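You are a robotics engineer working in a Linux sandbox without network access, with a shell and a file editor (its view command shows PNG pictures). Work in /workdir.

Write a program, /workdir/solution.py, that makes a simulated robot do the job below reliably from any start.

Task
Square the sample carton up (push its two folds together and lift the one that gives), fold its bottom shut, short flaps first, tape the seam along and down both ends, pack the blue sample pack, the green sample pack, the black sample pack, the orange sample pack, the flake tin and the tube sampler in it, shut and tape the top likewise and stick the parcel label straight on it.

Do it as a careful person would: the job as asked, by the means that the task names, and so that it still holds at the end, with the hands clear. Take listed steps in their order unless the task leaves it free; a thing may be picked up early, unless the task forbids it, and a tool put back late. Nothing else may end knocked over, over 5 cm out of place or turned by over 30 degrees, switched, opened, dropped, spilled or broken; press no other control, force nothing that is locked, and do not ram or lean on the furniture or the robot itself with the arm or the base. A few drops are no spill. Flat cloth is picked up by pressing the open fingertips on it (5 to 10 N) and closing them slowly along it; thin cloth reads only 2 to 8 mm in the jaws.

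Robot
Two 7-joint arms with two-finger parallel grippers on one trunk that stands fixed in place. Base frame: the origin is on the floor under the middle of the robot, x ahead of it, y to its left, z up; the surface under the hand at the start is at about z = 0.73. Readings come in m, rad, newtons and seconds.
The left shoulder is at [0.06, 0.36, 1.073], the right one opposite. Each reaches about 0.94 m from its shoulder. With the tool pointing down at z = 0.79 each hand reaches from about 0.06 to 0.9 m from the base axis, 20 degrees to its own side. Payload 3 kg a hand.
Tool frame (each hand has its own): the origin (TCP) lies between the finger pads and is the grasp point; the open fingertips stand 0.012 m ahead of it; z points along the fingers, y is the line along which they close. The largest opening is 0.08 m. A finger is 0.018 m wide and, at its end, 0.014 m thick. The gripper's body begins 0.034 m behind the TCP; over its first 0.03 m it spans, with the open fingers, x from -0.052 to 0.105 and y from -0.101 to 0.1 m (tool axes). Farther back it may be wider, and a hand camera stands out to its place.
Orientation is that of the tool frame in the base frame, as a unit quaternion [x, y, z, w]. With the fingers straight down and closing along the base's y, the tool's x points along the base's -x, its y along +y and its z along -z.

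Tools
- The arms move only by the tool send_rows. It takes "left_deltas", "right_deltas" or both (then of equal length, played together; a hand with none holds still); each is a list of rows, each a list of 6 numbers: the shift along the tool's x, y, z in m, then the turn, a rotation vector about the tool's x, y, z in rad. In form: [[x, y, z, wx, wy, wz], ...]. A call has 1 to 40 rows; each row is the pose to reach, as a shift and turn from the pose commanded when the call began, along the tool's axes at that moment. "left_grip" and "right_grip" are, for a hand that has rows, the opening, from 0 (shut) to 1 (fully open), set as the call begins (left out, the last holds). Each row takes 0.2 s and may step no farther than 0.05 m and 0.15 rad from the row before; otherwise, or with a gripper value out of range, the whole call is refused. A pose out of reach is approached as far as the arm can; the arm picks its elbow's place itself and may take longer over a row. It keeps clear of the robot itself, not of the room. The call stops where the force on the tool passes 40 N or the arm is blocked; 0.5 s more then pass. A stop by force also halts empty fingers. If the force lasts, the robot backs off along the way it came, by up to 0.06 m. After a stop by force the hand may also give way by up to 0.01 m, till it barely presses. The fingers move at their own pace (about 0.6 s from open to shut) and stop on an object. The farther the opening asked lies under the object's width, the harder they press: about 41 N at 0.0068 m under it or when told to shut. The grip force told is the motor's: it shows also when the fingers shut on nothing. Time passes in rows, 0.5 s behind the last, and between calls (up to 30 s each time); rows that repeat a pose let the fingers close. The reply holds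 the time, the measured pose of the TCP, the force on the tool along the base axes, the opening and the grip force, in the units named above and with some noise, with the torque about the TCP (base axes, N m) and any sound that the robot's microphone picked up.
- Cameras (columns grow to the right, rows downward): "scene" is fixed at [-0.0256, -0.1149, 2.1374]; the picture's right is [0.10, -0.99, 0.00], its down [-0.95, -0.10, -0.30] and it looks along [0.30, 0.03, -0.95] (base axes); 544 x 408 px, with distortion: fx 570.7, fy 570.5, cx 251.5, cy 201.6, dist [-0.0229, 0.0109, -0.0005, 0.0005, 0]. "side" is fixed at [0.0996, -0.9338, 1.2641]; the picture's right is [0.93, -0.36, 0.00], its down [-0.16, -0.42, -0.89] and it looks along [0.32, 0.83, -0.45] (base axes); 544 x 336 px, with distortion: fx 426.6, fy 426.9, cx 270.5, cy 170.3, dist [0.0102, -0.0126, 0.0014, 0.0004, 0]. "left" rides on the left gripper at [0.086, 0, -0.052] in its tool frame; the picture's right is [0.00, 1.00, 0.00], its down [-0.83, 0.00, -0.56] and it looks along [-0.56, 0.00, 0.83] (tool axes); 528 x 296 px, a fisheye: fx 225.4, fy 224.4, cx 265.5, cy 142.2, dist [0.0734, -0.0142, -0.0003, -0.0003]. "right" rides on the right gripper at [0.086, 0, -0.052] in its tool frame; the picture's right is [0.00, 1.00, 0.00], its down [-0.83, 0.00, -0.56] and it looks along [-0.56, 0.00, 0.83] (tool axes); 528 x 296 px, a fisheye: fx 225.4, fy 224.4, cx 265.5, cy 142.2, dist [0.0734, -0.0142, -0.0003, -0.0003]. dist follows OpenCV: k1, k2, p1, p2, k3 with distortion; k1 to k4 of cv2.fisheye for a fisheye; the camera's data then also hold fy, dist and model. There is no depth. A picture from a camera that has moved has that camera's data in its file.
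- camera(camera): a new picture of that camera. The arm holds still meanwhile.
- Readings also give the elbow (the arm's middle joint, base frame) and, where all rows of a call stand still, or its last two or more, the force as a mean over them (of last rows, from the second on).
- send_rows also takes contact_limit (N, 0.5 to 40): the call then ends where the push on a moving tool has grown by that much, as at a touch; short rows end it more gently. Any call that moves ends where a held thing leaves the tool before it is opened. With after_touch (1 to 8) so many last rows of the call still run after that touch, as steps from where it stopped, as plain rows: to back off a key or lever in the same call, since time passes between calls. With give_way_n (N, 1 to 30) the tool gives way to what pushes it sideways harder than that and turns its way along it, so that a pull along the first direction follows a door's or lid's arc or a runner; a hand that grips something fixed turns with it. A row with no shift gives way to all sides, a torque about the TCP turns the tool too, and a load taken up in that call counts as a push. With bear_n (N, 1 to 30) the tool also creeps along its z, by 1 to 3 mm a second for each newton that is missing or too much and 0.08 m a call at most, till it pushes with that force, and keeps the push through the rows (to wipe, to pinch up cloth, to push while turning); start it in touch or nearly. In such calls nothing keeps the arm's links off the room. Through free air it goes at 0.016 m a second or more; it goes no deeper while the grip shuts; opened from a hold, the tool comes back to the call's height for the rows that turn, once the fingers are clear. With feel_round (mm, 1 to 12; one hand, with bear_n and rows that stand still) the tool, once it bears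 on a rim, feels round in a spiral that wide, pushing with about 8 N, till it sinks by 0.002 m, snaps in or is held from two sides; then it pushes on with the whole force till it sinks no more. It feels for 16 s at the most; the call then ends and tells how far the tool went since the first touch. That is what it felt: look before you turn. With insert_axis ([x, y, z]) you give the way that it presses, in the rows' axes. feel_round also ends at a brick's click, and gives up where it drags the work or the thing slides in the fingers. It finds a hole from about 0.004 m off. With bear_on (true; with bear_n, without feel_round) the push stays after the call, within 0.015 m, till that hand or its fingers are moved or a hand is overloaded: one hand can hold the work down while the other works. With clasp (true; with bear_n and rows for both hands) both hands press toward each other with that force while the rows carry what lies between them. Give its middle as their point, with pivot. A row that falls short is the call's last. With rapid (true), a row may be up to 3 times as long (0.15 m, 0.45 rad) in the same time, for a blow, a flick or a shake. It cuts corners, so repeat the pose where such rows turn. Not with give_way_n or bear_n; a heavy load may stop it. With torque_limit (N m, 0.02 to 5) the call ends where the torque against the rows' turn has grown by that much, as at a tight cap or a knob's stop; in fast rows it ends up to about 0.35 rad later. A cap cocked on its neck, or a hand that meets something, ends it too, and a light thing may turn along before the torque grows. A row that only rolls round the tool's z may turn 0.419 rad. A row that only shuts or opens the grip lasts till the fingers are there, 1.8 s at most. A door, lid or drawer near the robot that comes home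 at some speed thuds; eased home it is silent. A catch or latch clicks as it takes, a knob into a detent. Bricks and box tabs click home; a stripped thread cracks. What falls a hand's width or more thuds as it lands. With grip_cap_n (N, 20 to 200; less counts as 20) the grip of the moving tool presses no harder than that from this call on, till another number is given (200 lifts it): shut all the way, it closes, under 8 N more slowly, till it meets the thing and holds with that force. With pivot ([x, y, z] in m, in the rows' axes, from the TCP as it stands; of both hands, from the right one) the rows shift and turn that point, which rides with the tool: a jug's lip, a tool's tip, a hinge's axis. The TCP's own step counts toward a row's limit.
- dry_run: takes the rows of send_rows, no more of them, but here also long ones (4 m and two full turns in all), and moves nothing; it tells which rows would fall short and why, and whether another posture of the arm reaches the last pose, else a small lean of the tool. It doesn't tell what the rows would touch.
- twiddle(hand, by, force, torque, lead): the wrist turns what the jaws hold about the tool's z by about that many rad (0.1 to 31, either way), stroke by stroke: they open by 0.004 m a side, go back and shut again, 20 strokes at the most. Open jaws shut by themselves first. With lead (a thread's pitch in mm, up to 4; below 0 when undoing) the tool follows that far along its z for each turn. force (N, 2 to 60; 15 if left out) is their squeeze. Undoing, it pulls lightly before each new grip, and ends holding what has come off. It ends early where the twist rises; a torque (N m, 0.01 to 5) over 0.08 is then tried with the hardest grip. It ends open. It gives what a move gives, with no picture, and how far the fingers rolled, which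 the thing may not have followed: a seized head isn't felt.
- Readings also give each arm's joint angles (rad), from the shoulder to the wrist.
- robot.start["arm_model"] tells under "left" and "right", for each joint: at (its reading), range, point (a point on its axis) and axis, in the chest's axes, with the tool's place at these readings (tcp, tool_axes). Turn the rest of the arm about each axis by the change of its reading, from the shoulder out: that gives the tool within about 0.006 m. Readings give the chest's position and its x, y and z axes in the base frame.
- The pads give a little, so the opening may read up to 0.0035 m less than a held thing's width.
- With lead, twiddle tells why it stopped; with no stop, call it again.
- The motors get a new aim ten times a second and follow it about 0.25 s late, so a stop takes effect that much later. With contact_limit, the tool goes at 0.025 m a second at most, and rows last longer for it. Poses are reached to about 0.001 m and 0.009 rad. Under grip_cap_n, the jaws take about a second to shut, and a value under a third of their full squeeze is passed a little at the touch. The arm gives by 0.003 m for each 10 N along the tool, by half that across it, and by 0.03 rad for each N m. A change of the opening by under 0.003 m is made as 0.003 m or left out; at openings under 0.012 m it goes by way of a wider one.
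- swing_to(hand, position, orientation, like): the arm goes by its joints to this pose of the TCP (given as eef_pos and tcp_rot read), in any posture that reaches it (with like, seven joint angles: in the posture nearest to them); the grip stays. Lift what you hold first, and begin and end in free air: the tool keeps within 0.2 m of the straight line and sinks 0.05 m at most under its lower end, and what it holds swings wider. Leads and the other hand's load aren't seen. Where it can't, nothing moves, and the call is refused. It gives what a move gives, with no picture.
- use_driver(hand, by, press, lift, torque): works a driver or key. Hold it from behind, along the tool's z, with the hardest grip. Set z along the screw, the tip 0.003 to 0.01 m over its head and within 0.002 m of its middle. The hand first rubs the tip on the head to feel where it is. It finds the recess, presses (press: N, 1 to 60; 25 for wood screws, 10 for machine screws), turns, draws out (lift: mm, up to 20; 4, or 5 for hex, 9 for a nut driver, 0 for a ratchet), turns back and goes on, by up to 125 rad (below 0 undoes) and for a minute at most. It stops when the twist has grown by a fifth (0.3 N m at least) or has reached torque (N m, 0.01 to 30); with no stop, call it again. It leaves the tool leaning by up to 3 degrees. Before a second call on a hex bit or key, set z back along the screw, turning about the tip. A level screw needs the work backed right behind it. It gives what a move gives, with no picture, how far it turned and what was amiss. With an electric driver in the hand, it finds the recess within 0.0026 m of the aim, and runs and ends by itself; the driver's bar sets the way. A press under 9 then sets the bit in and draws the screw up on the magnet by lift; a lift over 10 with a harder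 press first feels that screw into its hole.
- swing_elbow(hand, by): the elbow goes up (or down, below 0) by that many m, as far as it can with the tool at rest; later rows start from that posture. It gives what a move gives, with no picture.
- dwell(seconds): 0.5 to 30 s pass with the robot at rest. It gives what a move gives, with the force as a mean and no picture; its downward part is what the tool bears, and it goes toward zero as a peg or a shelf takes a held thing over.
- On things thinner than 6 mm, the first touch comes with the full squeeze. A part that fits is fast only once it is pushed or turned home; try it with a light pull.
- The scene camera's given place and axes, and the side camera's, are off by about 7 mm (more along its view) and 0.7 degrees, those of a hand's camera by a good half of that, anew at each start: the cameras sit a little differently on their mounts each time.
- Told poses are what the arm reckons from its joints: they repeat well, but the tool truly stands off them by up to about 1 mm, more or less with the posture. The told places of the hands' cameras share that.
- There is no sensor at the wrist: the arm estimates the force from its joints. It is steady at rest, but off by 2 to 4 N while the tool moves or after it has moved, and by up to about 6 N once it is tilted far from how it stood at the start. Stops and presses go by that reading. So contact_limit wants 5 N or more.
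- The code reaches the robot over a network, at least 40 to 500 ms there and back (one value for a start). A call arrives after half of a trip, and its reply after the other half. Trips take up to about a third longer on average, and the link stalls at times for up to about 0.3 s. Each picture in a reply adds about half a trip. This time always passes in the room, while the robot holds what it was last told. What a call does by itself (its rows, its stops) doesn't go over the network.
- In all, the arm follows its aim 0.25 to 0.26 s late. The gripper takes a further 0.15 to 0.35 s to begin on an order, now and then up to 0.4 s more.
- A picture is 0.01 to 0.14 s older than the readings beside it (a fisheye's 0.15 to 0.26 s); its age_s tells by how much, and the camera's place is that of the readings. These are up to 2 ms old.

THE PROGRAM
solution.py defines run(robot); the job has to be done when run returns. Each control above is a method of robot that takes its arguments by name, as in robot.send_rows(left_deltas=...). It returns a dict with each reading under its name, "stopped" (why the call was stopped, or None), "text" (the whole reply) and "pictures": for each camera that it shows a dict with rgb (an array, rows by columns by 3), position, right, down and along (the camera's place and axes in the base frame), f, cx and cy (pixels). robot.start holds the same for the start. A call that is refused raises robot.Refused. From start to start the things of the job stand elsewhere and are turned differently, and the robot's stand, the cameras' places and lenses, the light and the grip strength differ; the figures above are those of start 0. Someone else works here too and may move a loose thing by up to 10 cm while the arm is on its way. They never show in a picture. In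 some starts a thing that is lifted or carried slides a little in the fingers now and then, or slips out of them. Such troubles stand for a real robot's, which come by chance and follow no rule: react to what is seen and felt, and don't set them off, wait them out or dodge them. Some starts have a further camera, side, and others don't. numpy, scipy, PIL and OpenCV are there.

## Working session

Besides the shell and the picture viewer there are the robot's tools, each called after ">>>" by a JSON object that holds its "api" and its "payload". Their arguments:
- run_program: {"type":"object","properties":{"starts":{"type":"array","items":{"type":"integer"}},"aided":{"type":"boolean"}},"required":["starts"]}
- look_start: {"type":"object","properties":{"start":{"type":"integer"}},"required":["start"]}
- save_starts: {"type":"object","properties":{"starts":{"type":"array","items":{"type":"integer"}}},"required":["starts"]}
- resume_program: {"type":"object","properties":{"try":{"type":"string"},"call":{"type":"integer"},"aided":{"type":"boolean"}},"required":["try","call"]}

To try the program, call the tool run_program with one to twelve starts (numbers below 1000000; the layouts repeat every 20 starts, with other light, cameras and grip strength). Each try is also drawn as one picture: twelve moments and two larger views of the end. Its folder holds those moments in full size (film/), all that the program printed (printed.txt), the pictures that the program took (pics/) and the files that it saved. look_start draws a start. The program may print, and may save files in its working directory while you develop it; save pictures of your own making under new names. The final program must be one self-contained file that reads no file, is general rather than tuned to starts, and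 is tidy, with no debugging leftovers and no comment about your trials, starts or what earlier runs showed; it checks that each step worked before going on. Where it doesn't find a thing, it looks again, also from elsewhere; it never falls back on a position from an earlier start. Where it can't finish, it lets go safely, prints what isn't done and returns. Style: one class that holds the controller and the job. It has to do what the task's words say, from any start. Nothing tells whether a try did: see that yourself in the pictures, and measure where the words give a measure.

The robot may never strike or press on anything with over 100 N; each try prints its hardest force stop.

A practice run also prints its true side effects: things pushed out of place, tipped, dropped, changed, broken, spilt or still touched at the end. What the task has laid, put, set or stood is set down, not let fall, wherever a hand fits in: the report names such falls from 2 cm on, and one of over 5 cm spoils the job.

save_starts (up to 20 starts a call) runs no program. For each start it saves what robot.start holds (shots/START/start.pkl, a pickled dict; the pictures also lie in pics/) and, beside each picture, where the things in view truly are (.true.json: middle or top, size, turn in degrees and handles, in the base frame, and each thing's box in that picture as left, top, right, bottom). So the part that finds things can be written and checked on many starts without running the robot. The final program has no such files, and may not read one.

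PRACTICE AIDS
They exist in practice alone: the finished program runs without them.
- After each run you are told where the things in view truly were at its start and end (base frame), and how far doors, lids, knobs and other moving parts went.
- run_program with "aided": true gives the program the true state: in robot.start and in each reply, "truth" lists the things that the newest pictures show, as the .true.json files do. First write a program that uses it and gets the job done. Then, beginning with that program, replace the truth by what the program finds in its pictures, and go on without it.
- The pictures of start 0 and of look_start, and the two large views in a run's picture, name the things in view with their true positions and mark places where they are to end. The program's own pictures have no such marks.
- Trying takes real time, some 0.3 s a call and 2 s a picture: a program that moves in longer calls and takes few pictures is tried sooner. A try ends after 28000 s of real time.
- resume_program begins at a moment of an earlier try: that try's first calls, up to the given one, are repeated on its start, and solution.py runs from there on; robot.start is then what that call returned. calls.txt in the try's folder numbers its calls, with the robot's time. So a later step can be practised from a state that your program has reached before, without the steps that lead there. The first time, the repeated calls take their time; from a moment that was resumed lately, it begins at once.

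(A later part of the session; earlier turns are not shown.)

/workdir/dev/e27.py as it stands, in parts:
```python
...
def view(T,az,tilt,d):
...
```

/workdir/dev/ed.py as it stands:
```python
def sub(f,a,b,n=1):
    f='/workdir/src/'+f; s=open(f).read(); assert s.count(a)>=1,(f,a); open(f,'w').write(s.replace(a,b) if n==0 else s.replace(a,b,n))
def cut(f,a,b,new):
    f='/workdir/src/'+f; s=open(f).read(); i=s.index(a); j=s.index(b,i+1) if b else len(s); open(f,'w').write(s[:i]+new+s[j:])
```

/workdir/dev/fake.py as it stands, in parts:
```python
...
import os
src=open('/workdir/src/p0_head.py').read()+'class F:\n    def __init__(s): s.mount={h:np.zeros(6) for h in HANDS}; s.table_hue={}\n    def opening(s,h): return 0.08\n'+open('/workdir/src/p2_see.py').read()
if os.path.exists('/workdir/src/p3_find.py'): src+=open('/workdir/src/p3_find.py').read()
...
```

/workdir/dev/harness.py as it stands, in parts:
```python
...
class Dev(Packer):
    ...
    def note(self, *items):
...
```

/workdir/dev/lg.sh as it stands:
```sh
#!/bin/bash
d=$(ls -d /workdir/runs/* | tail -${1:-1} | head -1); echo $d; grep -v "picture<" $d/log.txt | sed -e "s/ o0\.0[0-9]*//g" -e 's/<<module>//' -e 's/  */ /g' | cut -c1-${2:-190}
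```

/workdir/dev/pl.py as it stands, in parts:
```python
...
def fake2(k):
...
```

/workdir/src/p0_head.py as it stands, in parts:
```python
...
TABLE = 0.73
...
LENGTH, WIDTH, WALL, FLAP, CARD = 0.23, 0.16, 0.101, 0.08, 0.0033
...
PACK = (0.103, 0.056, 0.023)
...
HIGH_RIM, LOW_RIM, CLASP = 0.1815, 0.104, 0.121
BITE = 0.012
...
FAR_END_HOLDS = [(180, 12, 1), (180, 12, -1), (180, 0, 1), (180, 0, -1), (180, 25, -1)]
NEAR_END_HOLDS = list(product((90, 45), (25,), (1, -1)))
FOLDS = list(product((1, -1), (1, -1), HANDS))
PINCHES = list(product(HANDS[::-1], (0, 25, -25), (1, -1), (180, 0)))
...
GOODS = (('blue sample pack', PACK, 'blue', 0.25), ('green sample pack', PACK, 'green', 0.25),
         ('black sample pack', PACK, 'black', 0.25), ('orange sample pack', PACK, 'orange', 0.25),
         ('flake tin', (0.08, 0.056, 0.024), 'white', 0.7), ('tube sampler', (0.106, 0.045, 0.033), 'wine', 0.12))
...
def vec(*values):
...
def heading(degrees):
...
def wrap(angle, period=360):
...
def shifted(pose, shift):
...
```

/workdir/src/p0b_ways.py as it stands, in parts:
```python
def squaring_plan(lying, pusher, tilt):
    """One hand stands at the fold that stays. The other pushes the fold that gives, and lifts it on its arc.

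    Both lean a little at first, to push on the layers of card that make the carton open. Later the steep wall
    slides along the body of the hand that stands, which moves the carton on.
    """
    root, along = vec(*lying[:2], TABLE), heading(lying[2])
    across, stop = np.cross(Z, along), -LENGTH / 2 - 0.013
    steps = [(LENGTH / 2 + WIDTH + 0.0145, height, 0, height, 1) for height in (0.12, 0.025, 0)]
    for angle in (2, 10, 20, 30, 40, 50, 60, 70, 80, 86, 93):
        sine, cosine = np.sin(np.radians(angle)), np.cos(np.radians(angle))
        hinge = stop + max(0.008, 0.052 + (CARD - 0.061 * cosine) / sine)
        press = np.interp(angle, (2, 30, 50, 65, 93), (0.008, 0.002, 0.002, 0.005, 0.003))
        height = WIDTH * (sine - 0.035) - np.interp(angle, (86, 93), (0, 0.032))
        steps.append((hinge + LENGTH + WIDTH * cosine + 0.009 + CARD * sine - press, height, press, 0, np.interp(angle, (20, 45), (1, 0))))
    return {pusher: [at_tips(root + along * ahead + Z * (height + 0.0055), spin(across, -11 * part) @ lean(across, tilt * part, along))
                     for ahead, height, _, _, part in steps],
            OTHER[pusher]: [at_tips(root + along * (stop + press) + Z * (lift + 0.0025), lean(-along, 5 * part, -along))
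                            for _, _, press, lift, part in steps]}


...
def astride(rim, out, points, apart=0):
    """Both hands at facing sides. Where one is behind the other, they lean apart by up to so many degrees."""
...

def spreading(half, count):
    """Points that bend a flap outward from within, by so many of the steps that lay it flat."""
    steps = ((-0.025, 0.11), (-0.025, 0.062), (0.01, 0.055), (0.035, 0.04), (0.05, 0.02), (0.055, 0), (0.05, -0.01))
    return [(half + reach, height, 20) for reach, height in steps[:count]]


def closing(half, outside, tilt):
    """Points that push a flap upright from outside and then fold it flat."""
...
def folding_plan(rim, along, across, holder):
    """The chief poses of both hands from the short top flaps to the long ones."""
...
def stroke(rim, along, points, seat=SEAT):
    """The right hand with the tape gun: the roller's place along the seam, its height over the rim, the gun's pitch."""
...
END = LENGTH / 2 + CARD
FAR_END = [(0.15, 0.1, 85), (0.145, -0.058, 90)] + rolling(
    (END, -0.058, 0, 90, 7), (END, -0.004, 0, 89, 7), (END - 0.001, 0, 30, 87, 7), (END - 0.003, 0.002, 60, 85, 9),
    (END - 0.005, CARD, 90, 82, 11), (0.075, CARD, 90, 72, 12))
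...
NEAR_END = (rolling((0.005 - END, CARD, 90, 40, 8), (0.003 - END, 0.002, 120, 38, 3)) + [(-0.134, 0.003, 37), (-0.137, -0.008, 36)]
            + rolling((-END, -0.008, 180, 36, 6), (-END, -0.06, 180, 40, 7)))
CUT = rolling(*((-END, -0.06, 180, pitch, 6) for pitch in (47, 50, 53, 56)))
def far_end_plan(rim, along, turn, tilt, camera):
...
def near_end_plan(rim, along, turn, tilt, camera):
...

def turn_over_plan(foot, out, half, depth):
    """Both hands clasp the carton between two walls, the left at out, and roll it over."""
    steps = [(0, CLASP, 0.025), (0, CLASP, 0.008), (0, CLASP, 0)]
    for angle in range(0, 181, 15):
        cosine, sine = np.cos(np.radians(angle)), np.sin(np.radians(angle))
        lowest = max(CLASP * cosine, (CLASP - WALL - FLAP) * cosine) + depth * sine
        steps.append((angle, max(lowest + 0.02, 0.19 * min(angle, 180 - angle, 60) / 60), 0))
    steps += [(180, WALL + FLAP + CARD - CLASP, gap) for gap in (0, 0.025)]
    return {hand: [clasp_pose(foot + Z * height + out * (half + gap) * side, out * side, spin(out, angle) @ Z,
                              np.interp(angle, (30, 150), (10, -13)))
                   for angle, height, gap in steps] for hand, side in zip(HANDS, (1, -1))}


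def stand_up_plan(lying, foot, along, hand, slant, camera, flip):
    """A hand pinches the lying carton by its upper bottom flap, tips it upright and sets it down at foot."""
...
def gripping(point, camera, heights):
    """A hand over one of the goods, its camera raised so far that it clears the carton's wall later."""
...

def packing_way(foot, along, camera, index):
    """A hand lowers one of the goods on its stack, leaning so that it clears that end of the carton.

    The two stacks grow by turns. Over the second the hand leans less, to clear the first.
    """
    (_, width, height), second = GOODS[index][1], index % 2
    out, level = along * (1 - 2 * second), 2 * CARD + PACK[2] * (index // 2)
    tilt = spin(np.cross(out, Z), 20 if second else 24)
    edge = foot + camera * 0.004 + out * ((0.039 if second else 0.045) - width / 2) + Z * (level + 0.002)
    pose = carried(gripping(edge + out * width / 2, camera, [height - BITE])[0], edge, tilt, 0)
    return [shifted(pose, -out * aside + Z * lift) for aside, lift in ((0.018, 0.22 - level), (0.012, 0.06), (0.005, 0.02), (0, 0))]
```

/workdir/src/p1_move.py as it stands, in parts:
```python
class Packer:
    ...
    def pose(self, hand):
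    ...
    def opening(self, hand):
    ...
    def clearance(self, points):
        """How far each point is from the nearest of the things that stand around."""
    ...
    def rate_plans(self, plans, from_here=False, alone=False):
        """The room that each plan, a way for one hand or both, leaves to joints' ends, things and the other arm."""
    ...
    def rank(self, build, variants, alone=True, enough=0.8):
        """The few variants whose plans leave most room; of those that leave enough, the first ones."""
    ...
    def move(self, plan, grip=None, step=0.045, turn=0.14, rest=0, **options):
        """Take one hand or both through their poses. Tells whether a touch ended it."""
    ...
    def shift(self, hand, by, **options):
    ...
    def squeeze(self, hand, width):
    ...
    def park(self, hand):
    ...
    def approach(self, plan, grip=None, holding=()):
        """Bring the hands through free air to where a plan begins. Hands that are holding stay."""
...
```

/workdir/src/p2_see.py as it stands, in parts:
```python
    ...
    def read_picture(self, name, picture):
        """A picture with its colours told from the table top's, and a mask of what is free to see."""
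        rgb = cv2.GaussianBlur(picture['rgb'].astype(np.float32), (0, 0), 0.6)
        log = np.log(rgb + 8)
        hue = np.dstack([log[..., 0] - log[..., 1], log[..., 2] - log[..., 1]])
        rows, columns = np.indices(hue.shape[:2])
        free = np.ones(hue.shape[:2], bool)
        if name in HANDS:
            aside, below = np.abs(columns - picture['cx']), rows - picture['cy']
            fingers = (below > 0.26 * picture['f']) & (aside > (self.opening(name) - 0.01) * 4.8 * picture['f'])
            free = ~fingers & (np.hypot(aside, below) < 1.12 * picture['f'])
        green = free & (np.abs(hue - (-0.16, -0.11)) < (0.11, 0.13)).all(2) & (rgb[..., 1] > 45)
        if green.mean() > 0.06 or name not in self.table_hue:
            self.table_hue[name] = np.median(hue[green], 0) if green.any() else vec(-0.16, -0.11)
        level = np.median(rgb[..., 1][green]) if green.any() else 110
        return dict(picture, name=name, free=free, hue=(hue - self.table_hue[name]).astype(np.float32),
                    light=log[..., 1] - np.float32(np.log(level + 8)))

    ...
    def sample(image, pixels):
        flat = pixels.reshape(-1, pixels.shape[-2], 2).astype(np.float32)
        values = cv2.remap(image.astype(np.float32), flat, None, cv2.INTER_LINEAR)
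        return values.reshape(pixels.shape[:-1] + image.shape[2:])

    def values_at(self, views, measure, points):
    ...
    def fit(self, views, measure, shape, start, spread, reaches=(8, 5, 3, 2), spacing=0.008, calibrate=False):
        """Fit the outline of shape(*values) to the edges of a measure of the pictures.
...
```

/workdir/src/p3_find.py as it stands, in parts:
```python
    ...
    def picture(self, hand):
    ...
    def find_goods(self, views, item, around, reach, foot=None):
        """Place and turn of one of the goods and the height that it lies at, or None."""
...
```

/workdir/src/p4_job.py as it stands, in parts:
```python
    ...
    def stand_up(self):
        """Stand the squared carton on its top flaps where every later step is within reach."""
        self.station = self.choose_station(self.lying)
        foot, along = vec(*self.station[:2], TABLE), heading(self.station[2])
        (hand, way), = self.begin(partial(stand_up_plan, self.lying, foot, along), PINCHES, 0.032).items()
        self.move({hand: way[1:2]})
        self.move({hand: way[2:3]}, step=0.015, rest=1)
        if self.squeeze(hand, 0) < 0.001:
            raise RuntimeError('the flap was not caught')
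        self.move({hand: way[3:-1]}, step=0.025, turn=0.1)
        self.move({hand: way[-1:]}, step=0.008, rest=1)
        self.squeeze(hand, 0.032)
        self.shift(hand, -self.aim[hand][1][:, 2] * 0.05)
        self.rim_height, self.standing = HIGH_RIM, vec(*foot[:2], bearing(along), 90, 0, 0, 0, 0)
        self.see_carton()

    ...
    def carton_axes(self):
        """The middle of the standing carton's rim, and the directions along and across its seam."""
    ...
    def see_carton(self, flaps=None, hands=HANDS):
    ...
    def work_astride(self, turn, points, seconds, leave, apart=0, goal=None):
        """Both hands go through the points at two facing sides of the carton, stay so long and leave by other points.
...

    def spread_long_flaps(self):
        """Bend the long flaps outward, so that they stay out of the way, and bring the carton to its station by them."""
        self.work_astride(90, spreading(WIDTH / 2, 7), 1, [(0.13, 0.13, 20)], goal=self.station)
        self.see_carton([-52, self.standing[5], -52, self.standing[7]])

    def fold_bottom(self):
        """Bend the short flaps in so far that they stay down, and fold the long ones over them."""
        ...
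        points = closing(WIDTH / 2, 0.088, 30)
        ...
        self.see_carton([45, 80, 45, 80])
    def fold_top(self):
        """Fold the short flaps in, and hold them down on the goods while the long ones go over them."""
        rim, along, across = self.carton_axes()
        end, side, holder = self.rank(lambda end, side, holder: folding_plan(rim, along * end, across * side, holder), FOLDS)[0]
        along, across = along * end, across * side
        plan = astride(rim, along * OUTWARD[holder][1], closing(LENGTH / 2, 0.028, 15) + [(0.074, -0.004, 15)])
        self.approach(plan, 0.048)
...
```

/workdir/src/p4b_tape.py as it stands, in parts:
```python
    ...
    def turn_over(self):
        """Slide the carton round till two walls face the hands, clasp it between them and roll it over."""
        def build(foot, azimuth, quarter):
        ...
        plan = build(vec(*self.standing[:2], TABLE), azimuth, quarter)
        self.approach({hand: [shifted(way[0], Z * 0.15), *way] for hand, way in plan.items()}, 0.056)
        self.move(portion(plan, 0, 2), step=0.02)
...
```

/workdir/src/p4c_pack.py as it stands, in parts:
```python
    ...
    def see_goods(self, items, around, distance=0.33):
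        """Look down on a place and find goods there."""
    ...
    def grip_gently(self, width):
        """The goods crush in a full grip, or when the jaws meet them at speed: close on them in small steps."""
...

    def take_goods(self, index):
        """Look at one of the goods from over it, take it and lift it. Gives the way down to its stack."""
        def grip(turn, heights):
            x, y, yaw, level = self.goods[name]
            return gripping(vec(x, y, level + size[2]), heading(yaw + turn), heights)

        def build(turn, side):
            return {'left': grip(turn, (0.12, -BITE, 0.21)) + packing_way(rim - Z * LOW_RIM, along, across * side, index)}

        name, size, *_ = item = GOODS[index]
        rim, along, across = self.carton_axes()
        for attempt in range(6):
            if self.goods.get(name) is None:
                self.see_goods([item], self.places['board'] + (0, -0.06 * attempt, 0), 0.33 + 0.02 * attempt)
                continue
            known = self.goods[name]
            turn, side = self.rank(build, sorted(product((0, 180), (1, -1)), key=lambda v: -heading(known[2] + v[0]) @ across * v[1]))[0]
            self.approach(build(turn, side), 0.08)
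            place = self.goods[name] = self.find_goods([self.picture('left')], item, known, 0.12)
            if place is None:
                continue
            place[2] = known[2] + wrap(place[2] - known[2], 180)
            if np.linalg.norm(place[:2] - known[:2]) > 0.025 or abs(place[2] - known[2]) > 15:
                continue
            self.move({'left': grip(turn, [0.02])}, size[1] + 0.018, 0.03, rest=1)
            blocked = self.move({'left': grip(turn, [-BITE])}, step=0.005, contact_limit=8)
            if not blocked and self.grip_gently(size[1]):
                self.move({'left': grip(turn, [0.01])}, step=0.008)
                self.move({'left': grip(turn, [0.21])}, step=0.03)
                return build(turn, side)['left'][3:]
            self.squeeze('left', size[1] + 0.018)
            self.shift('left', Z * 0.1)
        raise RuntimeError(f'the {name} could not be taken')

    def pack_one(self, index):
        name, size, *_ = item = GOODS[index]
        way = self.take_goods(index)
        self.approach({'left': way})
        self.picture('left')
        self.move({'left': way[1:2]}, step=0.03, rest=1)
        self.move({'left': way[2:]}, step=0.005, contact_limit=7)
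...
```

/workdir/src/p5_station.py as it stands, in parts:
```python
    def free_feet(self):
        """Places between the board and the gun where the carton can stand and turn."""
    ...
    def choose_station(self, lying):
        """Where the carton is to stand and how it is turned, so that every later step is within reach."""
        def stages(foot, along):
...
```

```bash
cd /workdir && python3 - <<'E'
exec(open('dev/ed.py').read())
s=open('src/p0b_ways.py').read()
s=s.rstrip('\n')+'''


def station_stages(lying, foot, along):
    """What is done where the carton is folded and taped: stage by stage, the plans of which one must be within reach."""
    across, rims = np.cross(Z, along), (foot + Z * LOW_RIM, foot + Z * HIGH_RIM)
    yield [{'right': stroke(rims[0], along, [FAR_END[1], FAR_END[-1], NEAR_END[-1], CUT[1]])}]
    for rim in rims:
        yield [far_end_plan(rim, along, *hold) for hold in FAR_END_HOLDS]
        yield [near_end_plan(rim, along, *hold) for hold in NEAR_END_HOLDS]
    yield [folding_plan(rims[0], along * end, across * side, holder) for end, side, holder in FOLDS]
    yield either_way(rims[1], across, closing(WIDTH / 2, 0.088, 30)[1::3], 10)
    for rim, outside in zip(rims, (0.088, 0.028)):
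        yield either_way(rim, across, spreading(WIDTH / 2)[1::5])
        yield either_way(rim, along, closing(LENGTH / 2, outside, 15)[1::3])
    yield [stand_up_plan(lying, foot, along, *pinch) for pinch in PINCHES if pinch[0] == 'right']


def turning_stages(foot, along):
    across = np.cross(Z, along)
    yield [{hand: way[::3] for hand, way in turn_over_plan(foot, across).items()}]
    yield either_way(foot + Z * HIGH_RIM, along, TOP_HOLD)
    yield either_way(foot + Z * LOW_RIM, across, spreading(WIDTH / 2)[1::5])


def packing_stages(foot, along):
    yield either_way(foot + Z * LOW_RIM, along, spreading(LENGTH / 2)[1::5])
    yield either_way(foot + Z * LOW_RIM, np.cross(Z, along), spreading(WIDTH / 2)[1::5])
    for index in (0, 1):
        yield [{'left': packing_way(foot, along, index)[::3]}]


'''
open('src/p0b_ways.py','w').write(s)
sub('p0b_ways.py','''def spreading(half, count):
    """Points that bend a flap outward from within, by so many of the steps that lay it flat."""''','''def either_way(rim, out, points, apart=0):
    return [astride(rim, out * side, points, apart) for side in (1, -1)]


def spreading(half):
    """Points that bend a flap outward from within."""''')
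sub('p0b_ways.py','in steps[:count]]','in steps]')
sub('p0b_ways.py','''def turn_over_plan(foot, out, half, depth):
    """Both hands clasp the carton between two walls, the left at out, and roll it over."""''','''def turn_over_plan(foot, out):
    """Both hands clasp the carton between its long walls, the left at out, and roll it over."""''')
sub('p0b_ways.py','+ depth * sine','+ END * sine')
sub('p0b_ways.py','out * (half + gap) * side','out * (WIDTH / 2 + CARD + gap) * side')
sub('p0b_ways.py','def packing_way(foot, along, camera, index):','def packing_way(foot, along, index):')
sub('p0b_ways.py','''    out, level = along * (1 - 2 * second), 2 * CARD''','''    out, camera, level = along * (1 - 2 * second), np.cross(Z, along), 2 * CARD''')
sub('p0_head.py','FOLDS = ','TOP_HOLD = [(0.085, height, 15) for height in (0.1, 0.015, CARD - 0.003)]\nFOLDS = ')
cut('p5_station.py','    def free_feet',None,'''    def choose_place(self, stages, yaws, from_board=0.25):
        """Where between the board and the gun the carton is to stand, and how turned, for every stage to be within reach."""
        board, gun = self.places['board'], self.places['gun']
        feet = [vec(x, y, TABLE) for x in board[0] + np.arange(-0.075, 0.07, 0.025)
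                for y in np.arange(board[1] - from_board, gun[1] + 0.2, -0.025)]
        ring = np.array([heading(angle) * 0.147 + Z * 0.035 for angle in range(0, 360, 10)])
        places = list(product([foot for foot in feet if self.clearance(foot + ring).min() > 0.005], yaws))
        if not places:
            raise RuntimeError('there is no room for the carton')
        plans, room, log = [stages(foot, heading(yaw)) for foot, yaw in places], np.ones(len(places)), []
        kept = np.arange(len(places))
        while (options := [next(plans[index], None) for index in kept])[0]:
            rooms = self.rate_plans(sum(options, []), alone=True)[0].reshape(len(kept), -1).max(1)
            room[kept] = np.minimum(room[kept], rooms) + 0.02 * rooms
            log.append(dict(zip(kept, rooms)))
            kept = kept[np.argsort(-room[kept])][:max(8, int(min(len(kept) * 0.6, (room[kept] > 0.1).sum())))]
        self.note('places', len(places), places[kept[0]], np.array([l[kept[0]] for l in log]).round(1))
        foot, yaw = places[kept[0]]
        return vec(*foot[:2], yaw)
''')
sub('p4_job.py','self.choose_station(self.lying)','self.choose_place(partial(station_stages, self.lying), range(15, 70, 5))')
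cut('p4_job.py','    def spread_long_flaps','    def fold_bottom','''    def spread_flaps(self, turn, goal=None):
        """Bend the long flaps (turn 90) or the short ones (0) out of the way. With a goal, slide the carton there by them."""
        half = (WIDTH if turn else LENGTH) / 2
        self.work_astride(turn, spreading(half), 1, [(half + 0.05, 0.13, 20)], goal=goal)
        self.standing[4 + (turn == 0)::2] = -58
        self.see_carton()

''')
sub('p4_job.py','closing(LENGTH / 2, 0.028, 15) + [(0.074, -0.004, 15)]','closing(LENGTH / 2, 0.088, 15) + [(0.074, -0.004, 15)]')
sub('p4_job.py','''                return values
        raise RuntimeError('the carton was not found')''','''                return values
        raise RuntimeError('the carton was not found')''')
cut('p4b_tape.py','        """Slide the carton round till two','        self.approach({hand: [shifted(way[0], Z * 0.15)','''        """Slide the carton round till its long walls face the hands, clasp it between them and roll it over."""
        self.work_astride(0, TOP_HOLD, 0.5, [(0.1, 0.1, 15)], goal=self.choose_place(turning_stages, (0, -10, 10)))
        rim, _, across = self.see_carton([90] * 4)
        plan = turn_over_plan(rim - Z * HIGH_RIM, across)
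''')
cut('p4c_pack.py','    def take_goods',None,'''    def take_goods(self, index):
        """Look at one of the goods from over it, take it and lift it."""
        def grip(turn, *heights):
            x, y, yaw, level = self.goods[name]
            return {'left': gripping(vec(x, y, level + size[2]), heading(yaw + turn), heights)}

        name, size, *_ = item = GOODS[index]
        for attempt in range(6):
            known = self.goods.get(name)
            if known is None:
                self.see_goods([item], self.places['board'] - Y * 0.06 * attempt, 0.33 + 0.02 * attempt)
                continue
            turns = sorted((0, 180), key=lambda turn: abs(wrap(known[2] + turn - 135)))
            turn, = self.rank(lambda turn: grip(turn, 0.12, -BITE, 0.21), zip(turns), enough=0.3)[0]
            self.approach(grip(turn, 0.12, -BITE, 0.21), 0.08)
            place = self.goods[name] = self.find_goods([self.picture('left')], item, known, 0.12)
            if place is None:
                continue
            place[2] = known[2] + wrap(place[2] - known[2], 180)
            if np.linalg.norm(place[:2] - known[:2]) > 0.025 or abs(place[2] - known[2]) > 15:
                continue
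            self.move(grip(turn, 0.02), size[1] + 0.018, 0.03, rest=1)
            if not self.move(grip(turn, -BITE), step=0.005, contact_limit=8) and self.grip_gently(size[1]):
                self.move(grip(turn, 0.01), step=0.008)
                self.move(grip(turn, 0.21), step=0.03)
                return
            self.squeeze('left', size[1] + 0.018)
            self.shift('left', Z * 0.1)
        raise RuntimeError(f'the {name} could not be taken')

    def over_stack(self, index):
        """Bring the left hand over a stack and make sure of the carton's place. Gives the way down, and the view."""
        for _ in range(3):
            rim, along, _ = self.carton_axes()
            self.approach({'left': packing_way(rim - Z * LOW_RIM, along, index)})
            views = [self.picture('left')]
            if self.confirm_carton(views):
                rim, along, _ = self.carton_axes()
                return packing_way(rim - Z * LOW_RIM, along, index), views
        raise RuntimeError('the carton does not stay in its place')

    def confirm_carton(self, views):
        """Tell whether the carton is about where it was last seen. Either way, learn where it is."""
        before = self.standing
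        values, share = self.fit(views, self.brown, self.carton_shape, before, (0.005, 0.005, 3, 0.1, 3, 3, 3, 3), (10, 6, 4, 3, 2))
        self.note('confirm', values, share)
        if share < 0.45:
            self.see_carton()
            return False
        self.standing = values
        return np.linalg.norm(values[:2] - before[:2]) < 0.01

    def lay_goods(self, index):
        way, _ = self.over_stack(index)
        self.move({'left': way[1:2]}, step=0.03, rest=1)
        self.move({'left': way[2:]}, step=0.005, contact_limit=7)
        self.note('short', self.pose('left')[0] - way[-1][0])
        self.squeeze('left', GOODS[index][1][1] + 0.013)
        self.move({'left': way[2::-1]}, step=0.025)

    def is_packed(self, index):
        """Look into the carton for one of the goods."""
        way, views = self.over_stack(index)
        return self.find_goods(views, GOODS[index], way[-1][0], 0.07, TABLE + 2 * CARD + PACK[2] * (index // 2)) is not None

    def pack_one(self, index):
        self.take_goods(index)
        self.lay_goods(index)
        self.note('packed', self.is_packed(index))

    def pack(self):
        """Put the goods in, in their order, on two stacks."""
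        self.spread_flaps(90, self.choose_place(packing_stages, range(15, 65, 10), 0.35))
        self.spread_flaps(0)
        self.park('right')
        self.see_goods(GOODS[::-1], self.places['board'])
        for index in range(len(GOODS)):
            self.pack_one(index)
''')
sub('p2_see.py','''            free = ~fingers &''','''            if self.reading[name + '_grip_force'] > 1.5 and self.opening(name) > 0.04:
                fingers |= (below > -0.2 * picture['f']) & (aside < 0.42 * picture['f'])
            free = ~fingers &''')
E
sed -i 's/def opening(s,h): return 0.08/def opening(s,h): return 0.08\\n    reading={"left_grip_force":0,"right_grip_force":0}/' dev/fake.py
cat > dev/an7.py <<'E'
exec(open('/workdir/dev/an.py').read())
import sys
for k in map(int,sys.argv[1:]):
    f=fake2(k); print('=',k); t=time.time()
    lying=f.lying.copy(); lying[:2]+=heading(lying[2])[:2]*0.05; lying[3]=90
    f.choose_place(partial(station_stages,lying),range(15,70,5)); t1=time.time()
    f.choose_place(turning_stages,(0,-10,10)); f.choose_place(packing_stages,range(15,65,10),0.35); print('   t %.0f %.0f'%(t1-t,time.time()-t1))
    sys.stdout.flush()
E
(python3 dev/an7.py 0 2 3 4 5 6 8 > v/o1.txt 2>&1 &  python3 dev/an7.py 9 12 13 15 17 18 > v/o2.txt 2>&1; wait); cat v/o1.txt v/o2.txt | sed 's/array//'
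```

```text
= 0
places 330 (([ 0.359, -0.056,  0.73 ]), 55) [1.  1.  1.  0.9 1.  0.4 0.5 1.  0.4 0.5 0.4 1. ]
places 90 (([ 0.434, -0.106,  0.73 ]), 10) [0.4 0.6 1. ]
places 60 (([ 0.384, -0.131,  0.73 ]), 25) [0.7 1.  1.  1. ]
   t 10 2
= 2
places 297 (([ 0.346, -0.024,  0.73 ]), 55) [0.9 0.9 1.  1.  0.9 0.1 0.2 1.  0.4 0.7 0.2 1. ]
places 81 (([ 0.371, -0.099,  0.73 ]), -10) [0.4 1.  0.4]
places 45 (([ 0.371, -0.124,  0.73 ]), 25) [0.6 1.  1.  1. ]
   t 7 2
= 3
places 374 (([ 0.454, -0.065,  0.73 ]), 40) [1.  1.  1.  1.  1.  0.8 1.  1.  0.6 0.9 0.5 1. ]
places 102 (([ 0.429, -0.065,  0.73 ]), -10) [0.9 1.  1. ]
places 80 (([ 0.504, -0.04 ,  0.73 ]), 45) [1. 1. 1. 1.]
   t 15 2
= 4
places 264 (([ 0.387, -0.098,  0.73 ]), 50) [1.  1.  1.  0.9 1.  0.4 1.  1.  0.6 0.8 0.6 1. ]
places 72 (([ 0.387, -0.098,  0.73 ]), -10) [0.3 1.  0.5]
places 30 (([ 0.437, -0.098,  0.73 ]), 25) [0.8 1.  1.  1. ]
   t 10 1
= 5
places 385 (([ 0.329, -0.064,  0.73 ]), 60) [ 1.   1.   1.   1.   1.   0.2  0.5  1.  -1.5  0.9  0.6  0.7]
places 105 (([ 0.404, -0.139,  0.73 ]), -10) [0.6 1.  0.5]
places 85 (([ 0.379, -0.189,  0.73 ]), 25) [0.8 0.9 1.  1. ]
   t 11 2
= 6
places 396 (([ 0.457, -0.063,  0.73 ]), 45) [1.  1.  1.  0.8 1.  0.7 1.  1.  0.5 0.9 0.5 0.9]
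places 108 (([ 0.482, -0.138,  0.73 ]), -10) [0.8 1.  1. ]
places 90 (([ 0.432, -0.138,  0.73 ]), 15) [1. 1. 1. 1.]
   t 16 2
= 8
places 396 (([ 0.356, -0.053,  0.73 ]), 55) [1.  1.  1.  1.  1.  0.4 0.4 1.  0.4 0.5 0.4 0.8]
places 108 (([ 0.431, -0.078,  0.73 ]), 10) [0.7 0.8 1. ]
places 90 (([ 0.356, -0.078,  0.73 ]), 15) [1.  0.8 1.  1. ]
   t 14 2
= 9
places 330 (([0.573, 0.029, 0.73 ]), 15) [0.7 0.7 1.  1.  1.  0.6 0.8 1.  1.  1.  0.8 1. ]
places 90 (([ 0.648, -0.046,  0.73 ]), -10) [0.7 0.7 0.9]
places 60 (([ 0.573, -0.046,  0.73 ]), 45) [1. 1. 1. 1.]
   t 4 2
= 12
places 330 (([ 0.451, -0.062,  0.73 ]), 40) [1.  1.  1.  1.  1.  0.8 1.  0.9 0.6 0.9 0.5 1. ]
places 90 (([ 0.451, -0.037,  0.73 ]), -10) [0.6 1.  0.5]
places 60 (([ 0.526, -0.062,  0.73 ]), 45) [1. 1. 1. 1.]
   t 13 2
= 13
places 429 (([ 0.45 , -0.053,  0.73 ]), 40) [1.  1.  1.  1.  1.  0.9 1.  0.8 0.5 0.8 0.5 1. ]
places 117 (([0.55 , 0.022, 0.73 ]), 10) [0.8 1.  0.9]
places 105 (([ 0.525, -0.028,  0.73 ]), 45) [1. 1. 1. 1.]
   t 14 3
= 15
places 330 (([0.47 , 0.031, 0.73 ]), 35) [1.  1.  1.  1.  0.9 0.6 0.7 1.  0.6 0.6 1.  1. ]
places 90 (([0.495, 0.006, 0.73 ]), -10) [0.7 1.  0.7]
places 60 (([0.545, 0.006, 0.73 ]), 45) [1. 1. 1. 1.]
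   t 13 2
= 17
places 330 (([ 0.563, -0.063,  0.73 ]), 20) [1.  1.  1.  1.  1.  0.6 1.  1.  0.7 1.  1.  1. ]
places 90 (([ 0.613, -0.038,  0.73 ]), -10) [0.8 1.  0.8]
places 60 (([ 0.563, -0.038,  0.73 ]), 25) [1. 1. 1. 1.]
   t 4 2
= 18
places 330 (([ 0.543, -0.02 ,  0.73 ]), 20) [1.  1.  1.  1.  0.8 0.6 0.9 1.  0.8 1.  1.  1. ]
places 90 (([0.568, 0.005, 0.73 ]), -10) [0.8 1.  0.9]
places 60 (([0.518, 0.005, 0.73 ]), 25) [1. 1. 1. 1.]
   t 5 2
```

```bash
cd /workdir && python3 - <<'E'
exec(open('dev/ed.py').read())
sub('p0_head.py','FOLDS = ','FLAP_HOLD = [(0.13, height, 20) for height in (0.1, 0.05, -0.01)]\nFOLDS = ')
sub('p0b_ways.py','''    for rim, outside in zip(rims, (0.088, 0.028)):
        yield either_way(rim, across, spreading(WIDTH / 2)[1::5])
''','''    for rim, outside, points in zip(rims, (0.088, 0.028), (FLAP_HOLD[2:], spreading(WIDTH / 2)[1::5])):
        yield either_way(rim, across, points)
''')
sub('p0b_ways.py','''np.cross(Z, along), spreading(WIDTH / 2)[1::5])''','''np.cross(Z, along), FLAP_HOLD[2:])''')
sub('p4_job.py','''        rim, along, across = self.carton_axes()
        end, side, holder''','''        self.work_astride(90, FLAP_HOLD, 0.5, FLAP_HOLD[:1], goal=self.station)
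        rim, along, across = self.see_carton()
        end, side, holder''')
E
python3 dev/an7.py 5 2 | sed 's/array//'; python3 dev/build.py -r 063_start6 169 pack
```

```text
= 5
places 385 (([ 0.329, -0.064,  0.73 ]), 60) [ 1.   1.   1.   1.   1.   0.2  0.5  1.  -1.5  0.9  0.6  0.7]
places 105 (([ 0.404, -0.139,  0.73 ]), -10) [0.6 1.  0.5]
places 85 (([ 0.379, -0.189,  0.73 ]), 25) [0.8 1.  1.  1. ]
   t 11 2
= 2
places 297 (([ 0.346, -0.024,  0.73 ]), 55) [0.9 0.9 1.  1.  0.9 0.1 0.2 1.  0.4 0.7 0.2 1. ]
places 81 (([ 0.371, -0.099,  0.73 ]), -10) [0.4 1.  0.4]
places 45 (([ 0.321, -0.099,  0.73 ]), 25) [1.  0.8 1.  1. ]
   t 7 1
```

>>> {"api": "resume_program", "payload": {"try": "063_start6", "call": 169, "aided": true}}

```text
start 6: the program ran to its end; ended at 576 s after 92 calls; force stops 0; side effects: none; picture: runs/068_start6/film.png
truly, at the start (base frame, m): sample carton middle [0.462, -0.043, 0.732], turned -86.0 degrees; sample pack middle [0.351, 0.16, 0.752], turned 0.0 degrees; sample carton inside top [0.417, -0.046, 0.813], turned -86.0 degrees; sample pack middle [0.439, 0.16, 0.752], turned 0.0 degrees; sample pack middle [0.527, 0.16, 0.752], turned 0.0 degrees; sample pack middle [0.615, 0.16, 0.752], turned 0.0 degrees; flake tin middle [0.402, 0.282, 0.753], turned -90.0 degrees; tube sampler middle [0.552, 0.282, 0.757], turned -90.0 degrees; parcel label middle [0.527, -0.57, 0.805], turned -89.0 degrees; sample board middle [0.482, 0.212, 0.735], turned -90.0 degrees; sample carton back top flap middle [0.564, -0.196, 0.741], turned to 0.1 degrees (shut 90.0, open 0.0); sample carton back wall middle [0.473, -0.202, 0.741], turned to 178.0 degrees (shut 90.0, open 0.0); red tape gun middle [0.509, -0.404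, 0.759], turned -8.0 degrees; sample carton right wall middle [0.475, -0.237, 0.735], turned to 2.0 degrees (shut 90.0, open 0.0); muslin middle [0.663, 0.44, 0.752], its own corners [[0.67, 0.476, 0.731], [0.763, 0.472, 0.75], [0.599, 0.44, 0.772], [0.529, 0.456, 0.735]], 20% lying open; sample carton back bottom flap middle [0.382, -0.209, 0.741], turned to 0.1 degrees (shut 90.0, open 0.0)
truly, at the end (base frame, m): sample carton middle [0.413, -0.058, 0.782], turned 14.0 degrees; sample pack middle [0.484, -0.123, 0.749], turned 14.0 degrees; sample carton inside top [0.433, -0.137, 0.738], turned 14.0 degrees; sample pack middle [0.393, -0.143, 0.749], turned 14.0 degrees; sample pack middle [0.477, -0.122, 0.772], turned 14.0 degrees; sample pack middle [0.612, 0.165, 0.752], turned -1.0 degrees; flake tin middle [0.402, 0.288, 0.753], turned -90.0 degrees; tube sampler middle [0.552, 0.287, 0.757], turned -90.0 degrees; parcel label middle [0.527, -0.57, 0.805], turned -89.0 degrees; sample board middle [0.481, 0.218, 0.735], turned -90.0 degrees; sample carton right top flap middle [0.578, -0.1, 0.854], turned to -52.4 degrees (shut 90.0, open 0.0); sample carton front top flap middle [0.404, -0.024, 0.854], turned to -58.3 degrees (shut 90.0, open 0.0); carton leaflet middle [0.827, 0.007, 0.863], turned -85.0 degrees; sample carton right wall middle [0.546, -0.108, 0.782], turned to 89.8 degrees (shut 90.0, open 0.0); sample carton back top flap middle [0.462, -0.25, 0.855], turned to -58.2 degrees (shut 90.0, open 0.0); muslin middle [0.663, 0.44, 0.752], its own corners [[0.67, 0.476, 0.731], [0.763, 0.472, 0.75], [0.599, 0.44, 0.772], [0.529, 0.456, 0.735]], 20% lying open
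truly, parts that move: sample carton back top flap turns from 90 (shut) to 0 (open) degrees: 0.1 at the start, -102.2 to 1 on the way, -58.2 at the end; sample carton back wall turns from 90 (shut) to 0 (open) degrees: 178 at the start, 90.2 to 178 on the way, 90.2 at the end; sample carton right wall turns from 90 (shut) to 0 (open) degrees: 2 at the start, 2 to 89.8 on the way, 89.8 at the end; sample carton back bottom flap turns from 90 (shut) to 0 (open) degrees: 0.1 at the start, 0.1 to 90.1 on the way, 90 at the end; sample carton front top flap turns from 90 (shut) to 0 (open) degrees: -0.5 at the start, -102.8 to -0.5 on the way, -58.3 at the end; sample carton left top flap turns from 90 (shut) to 0 (open) degrees: 0.1 at the start, -99.3 to 0.1 on the way, -53.1 at the end; sample carton right top flap turns from 90 (shut) to 0 (open) degrees: -0 at the start, -97.6 to -0 on the way, -52.4 at the end; sample carton left wall turns from 90 (shut) to 0 (open) degrees: 89.8 at the start, 89.8 to 89.8 on the way, 89.8 at the end
FAILED in pack() RuntimeError('stopped in row 7 (left hand): the held thing left the tool; the commanded pose is now the measured one') [('pack', 1394), ('pack_one', 1383), ('take_goods', 1341), ('move', 571)]
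```

```bash
cd /workdir; dev/lg.sh | grep -v "elbow\|squeeze<grip_g\|^rank\|take_goods" | cut -c1-150
```

```text
/workdir/runs/068_start6
==== pack()
places 90 (array([ 0.4311, -0.1379, 0.73 ]), 15) [1. 1. 1. 1.]
#170 415s glide<approach<work_astride l p[ 0.4524 -0.0768 0.9563] F[ 1. -0.4 -0.4] r p[ 0.4505 -0.1962 0.9547] F[-0.1 0. -0.1] 
 T in=[0.454,-0.136,0.738]
#171 417s work_astride<spread_flaps<pack l p[ 0.4535 -0.0758 0.9066] F[-0.5 -0.7 0.2] r p[ 0.4509 -0.194 0.9079] F[-0.6 -1.1 1.3] 
#172 422s work_astride<spread_flaps<pack l p[0.4555 0.0009 0.8361] F[-0.7 2.8 3.2] r p[ 0.4505 -0.2719 0.8371] F[-1.9 -5. 3.9] 
 T bT=-102 fT=-103
#173 423s work_astride<spread_flaps<pack 
#174 426s work_astride<spread_flaps<pack l p[ 0.3972 -0.0062 0.837 ] F[3. 2. 2.9] r p[ 0.4666 -0.2677 0.8367] F[ 0.2 -2.7 4. ] 
 T fT=-102 c=[0.413,-0.058,0.782],15.0,90 in=[0.433,-0.137,0.738]
#175 428s work_astride<spread_flaps<pack l p[ 0.3975 -0.0076 0.9753] F[ 1.2 -0.7 0. ] r p[ 0.467 -0.2665 0.975 ] F[-0.2 -2.6 0.6] 
 T bT=-58 fT=-58 c=[0.412,-0.058,0.782],15.0,90
#176 431s glide<begin<look l p[ 0.3689 -0.0278 1.0552] F[ 0.4 -0.8 -1.5] r p[ 0.3695 -0.2475 1.0558] F[-1.6 -0.1 1.2] 
refit [ 0.4305 -0.1371 14.3656 89.8786 -60.8531 1.2297 -61.3926 0.8523] 0.809
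#179 432s glide<rise<park r p[ 0.3696 -0.2472 1.0797] F[1.1 0. 1. ] 
#180 435s glide<park<approach r p[ 0.4194 -0.5 1.1 ] F[-0.5 -1. -0.4] 
#181 436s glide<rise<swing l p[ 0.3692 -0.0274 1.0806] F[-1.4 -0.7 0.3] 
#182 439s swing<approach<work_astride l p[ 0.3391 -0.1599 1.0805] F[ 0.6 -0.3 -0.5] 
 REFUSED swing_to it found no way there; nothing moved
 REFUSED swing_to it found no way there; nothing moved
#183 444s swing<approach<work_astride r p[ 0.5219 -0.113 1.0798] F[-2. -1.3 1.6] 
#184 445s approach<work_astride<spread_flaps l p[ 0.339 -0.1615 0.9547] F[-0.9 -0.9 -1.2] r p[ 0.5214 -0.1149 0.9552] F[-1.1 -1.9 2.3] 
#185 447s work_astride<spread_flaps<pack l p[ 0.3393 -0.1616 0.9072] F[-0.8 -0.5 0.3] r p[ 0.5208 -0.1146 0.9077] F[ 0.9 -2.3 3.4] 
#186 451s work_astride<spread_flaps<pack l p[ 0.2644 -0.1815 0.8361] F[-3.6 -1.9 3.1] r p[ 0.5954 -0.0959 0.8377] F[ 1.2 -1.3 5. ] 
 T lT=-99 rT=-98 c=[0.412,-0.058,0.782],14.0,90 in=[0.432,-0.138,0.738]
#187 452s work_astride<spread_flaps<pack 
#188 454s work_astride<spread_flaps<pack l p[ 0.2664 -0.1793 0.9752] F[-0.6 -0.1 -1.3] r p[ 0.5931 -0.0961 0.976 ] F[ 1. -1.7 1. ] 
 T lT=-53 rT=-52
#189 460s glide<begin<look l p[ 0.3671 -0.0271 1.0512] F[ 0.1 0.5 -0.3] r p[ 0.3679 -0.2479 1.053 ] F[-1. -1.1 1.9] 
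refit [ 0.4308 -0.1376 13.6586 90.2027 -60.5583 -55.3659 -61.1178 -56.2695] 0.774
#193 463s glide<rise<park r p[ 0.3676 -0.2476 1.0798] F[ 0.3 -1. 2.3] 
#194 466s glide<park<pack r p[ 0.4191 -0.5004 1.1003] F[-1.1 -1.2 1.5] 
#195 468s glide<begin<look l p[0.4894 0.1878 0.9718] F[-2.1 0.7 0.9] 
tube sampler [ 0.5497 0.2891 -0.0978] 1.048 1.0 0.217
flake tin [ 0.4012 0.291 -1.2268] 0.76 0.69 0.903
orange sample pack [ 0.6108 0.1682 89.2988] 0.744 0.768 0.404
black sample pack [ 0.5239 0.1687 89.2528] 0.95 0.848 0.501
green sample pack [ 0.4358 0.1679 90.9872] 0.866 0.881 0.451
blue sample pack [ 0.3456 0.1715 89.7339] 1.017 0.814 0.505
blue sample pack [ 0.3496 0.171 89.4415] 1.066 0.661 0.526
#208 490s glide<approach<over_stack l p[ 0.4459 -0.1332 0.9838] F[-2.4 -0.3 -1.7] 
 T pack10+1=0.020,0.001,0.974,y0,t24
 T pack10+1=0.019,0.001,0.974,y0,t24
 T pack10+1=0.019,0.001,0.975,y0,t24
confirm [ 0.4316 -0.1359 13.9231 90.2019 -60.5583 -55.0025 -62.567 -56.2651] 0.84
#211 494s lay_goods<pack_one<pack l p[ 0.4532 -0.1313 0.8304] F[-0.8 0.4 0.2] 
 T pack3+1=0.026,-0.000,0.821,y0,t24
#212 498s lay_goods<pack_one<pack l p[ 0.465 -0.1279 0.771 ] F[-1.9 -0.3 1. ] 
 T pack1+1=0.038,-0.000,0.761,y0,t24
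short [0.0009 0.0001 0.0007]
#213 500s squeeze<lay_goods<pack_one l p[ 0.465 -0.128 0.7709] F[-1.9 -0.3 1.2] 
 T pack0+1=0.045,0.000,0.749,y1,t0
#214 502s lay_goods<pack_one<pack l p[ 0.4463 -0.1325 0.9836] F[-0.9 -0.2 -1.1] 
#215 503s glide<approach<over_stack l p[ 0.4463 -0.1326 0.9836] F[-1. 0. -0.1] 
confirm [ 0.4311 -0.1354 13.8035 90.1945 -60.061 -54.8184 -63.6027 -56.3048] 0.708
blue sample pack [ 0.4754 -0.1222 103.8838] 0.972 0.955 0.517
packed True
 T pack0+1=0.045,-0.000,0.749,y1,t0
green sample pack [ 0.4365 0.1693 89.1848] 0.906 0.726 0.44
#226 521s glide<approach<over_stack l p[ 0.4216 -0.1393 0.9818] F[-2.5 1.8 0.9] 
 T pack10-1=-0.015,0.001,0.969,y0,t20
 T pack10-1=-0.015,0.001,0.968,y0,t20
confirm [ 0.4291 -0.1366 13.9484 90.1947 -60.061 -54.657 -62.4534 -55.502 ] 0.928
#228 523s lay_goods<pack_one<pack l p[ 0.413 -0.1414 0.8295] F[-0.5 1. 0.3] 
 T pack0+1=0.047,0.000,0.749,y1,t0 pack3-1=-0.021,0.002,0.816,y0,t20
#229 526s lay_goods<pack_one<pack l p[ 0.4011 -0.1436 0.7692] F[-2.1 0. 0.1] 
 T pack0-1=-0.034,0.002,0.756,y0,t20
short [0.0007 0.0003 0.0001]
#230 528s squeeze<lay_goods<pack_one l p[ 0.4011 -0.1436 0.7693] F[-1.3 0.6 0.2] 
 T pack0+1=0.054,0.001,0.749,y2,t0 pack0-1=-0.038,0.002,0.749,y0,t0
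#231 531s lay_goods<pack_one<pack l p[ 0.4179 -0.1399 0.9829] F[-0.4 -0.3 -0.1] 
#232 532s glide<approach<over_stack l p[ 0.4177 -0.1399 0.9826] F[-0.2 -0.3 0.3] 
confirm [ 0.4299 -0.1366 14.1128 90.1923 -57.9954 -54.5915 -62.1836 -53.7082] 0.832
green sample pack [ 0.3886 -0.1422 103.9064] 0.578 0.727 0.256
packed False
 T pack0+1=0.053,0.001,0.749,y2,t0 pack0-1=-0.039,0.002,0.749,y-0,t0
black sample pack [ 0.5241 0.17 89.0923] 0.944 0.952 0.492
#243 550s glide<approach<over_stack l p[ 0.4434 -0.1333 0.9828] F[-0.6 0. -0.3] 
 T pack10+1=0.021,0.001,0.967,y-0,t24
confirm [ 0.4323 -0.1349 13.9058 90.19 -57.9954 -56.3123 -63.4371 -53.6999] 0.824
#245 552s lay_goods<pack_one<pack l p[ 0.4529 -0.1297 0.8529] F[-2.2 0.3 -0.5] 
 T pack0+1=0.050,-0.000,0.749,y2,t0 pack0-1=-0.041,0.001,0.749,y0,t0 pack4+1=0.028,0.001,0.837,y0,t24
#246 555s lay_goods<pack_one<pack l p[ 0.4646 -0.1277 0.7937] F[-1.6 -2.3 1. ] 
 T in=[0.432,-0.137,0.738] pack0+1=0.050,-0.001,0.752,y0,t12 pack1+1=0.040,0.000,0.778,y0,t24
short [-0.0002 -0.0007 0.0004]
#247 557s squeeze<lay_goods<pack_one l p[ 0.4651 -0.1263 0.7927] F[-0.8 -0.9 -0.8] 
 T c=[0.413,-0.058,0.782],14.0,90 in=[0.433,-0.137,0.738] pack0+1=0.053,-0.001,0.749,y0,t0 pack0-1=-0.040,0.002,0.749,y0,t0 pack1+1=0.047,0.002,0.772,
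#248 560s lay_goods<pack_one<pack l p[ 0.4477 -0.1313 0.9841] F[-2.1 0.3 0.4] 
#249 560s glide<approach<over_stack l p[ 0.4477 -0.1314 0.9838] F[-2.2 0.3 0.4] 
confirm [ 0.4323 -0.1347 13.8633 90.1851 -59.1487 -55.3337 -63.6661 -53.6933] 0.726
black sample pack [ 0.477 -0.1192 102.4869] 0.852 0.9 0.564
packed True
 T pack0-1=-0.040,0.001,0.749,y0,t0 pack1+1=0.046,0.002,0.772,y0,t0
orange sample pack [ 0.6117 0.1693 89.4074] 0.915 0.839 0.483
FAILED RuntimeError('stopped in row 7 (left hand): the held thing left the tool; the commanded pose is now the measured one')
```

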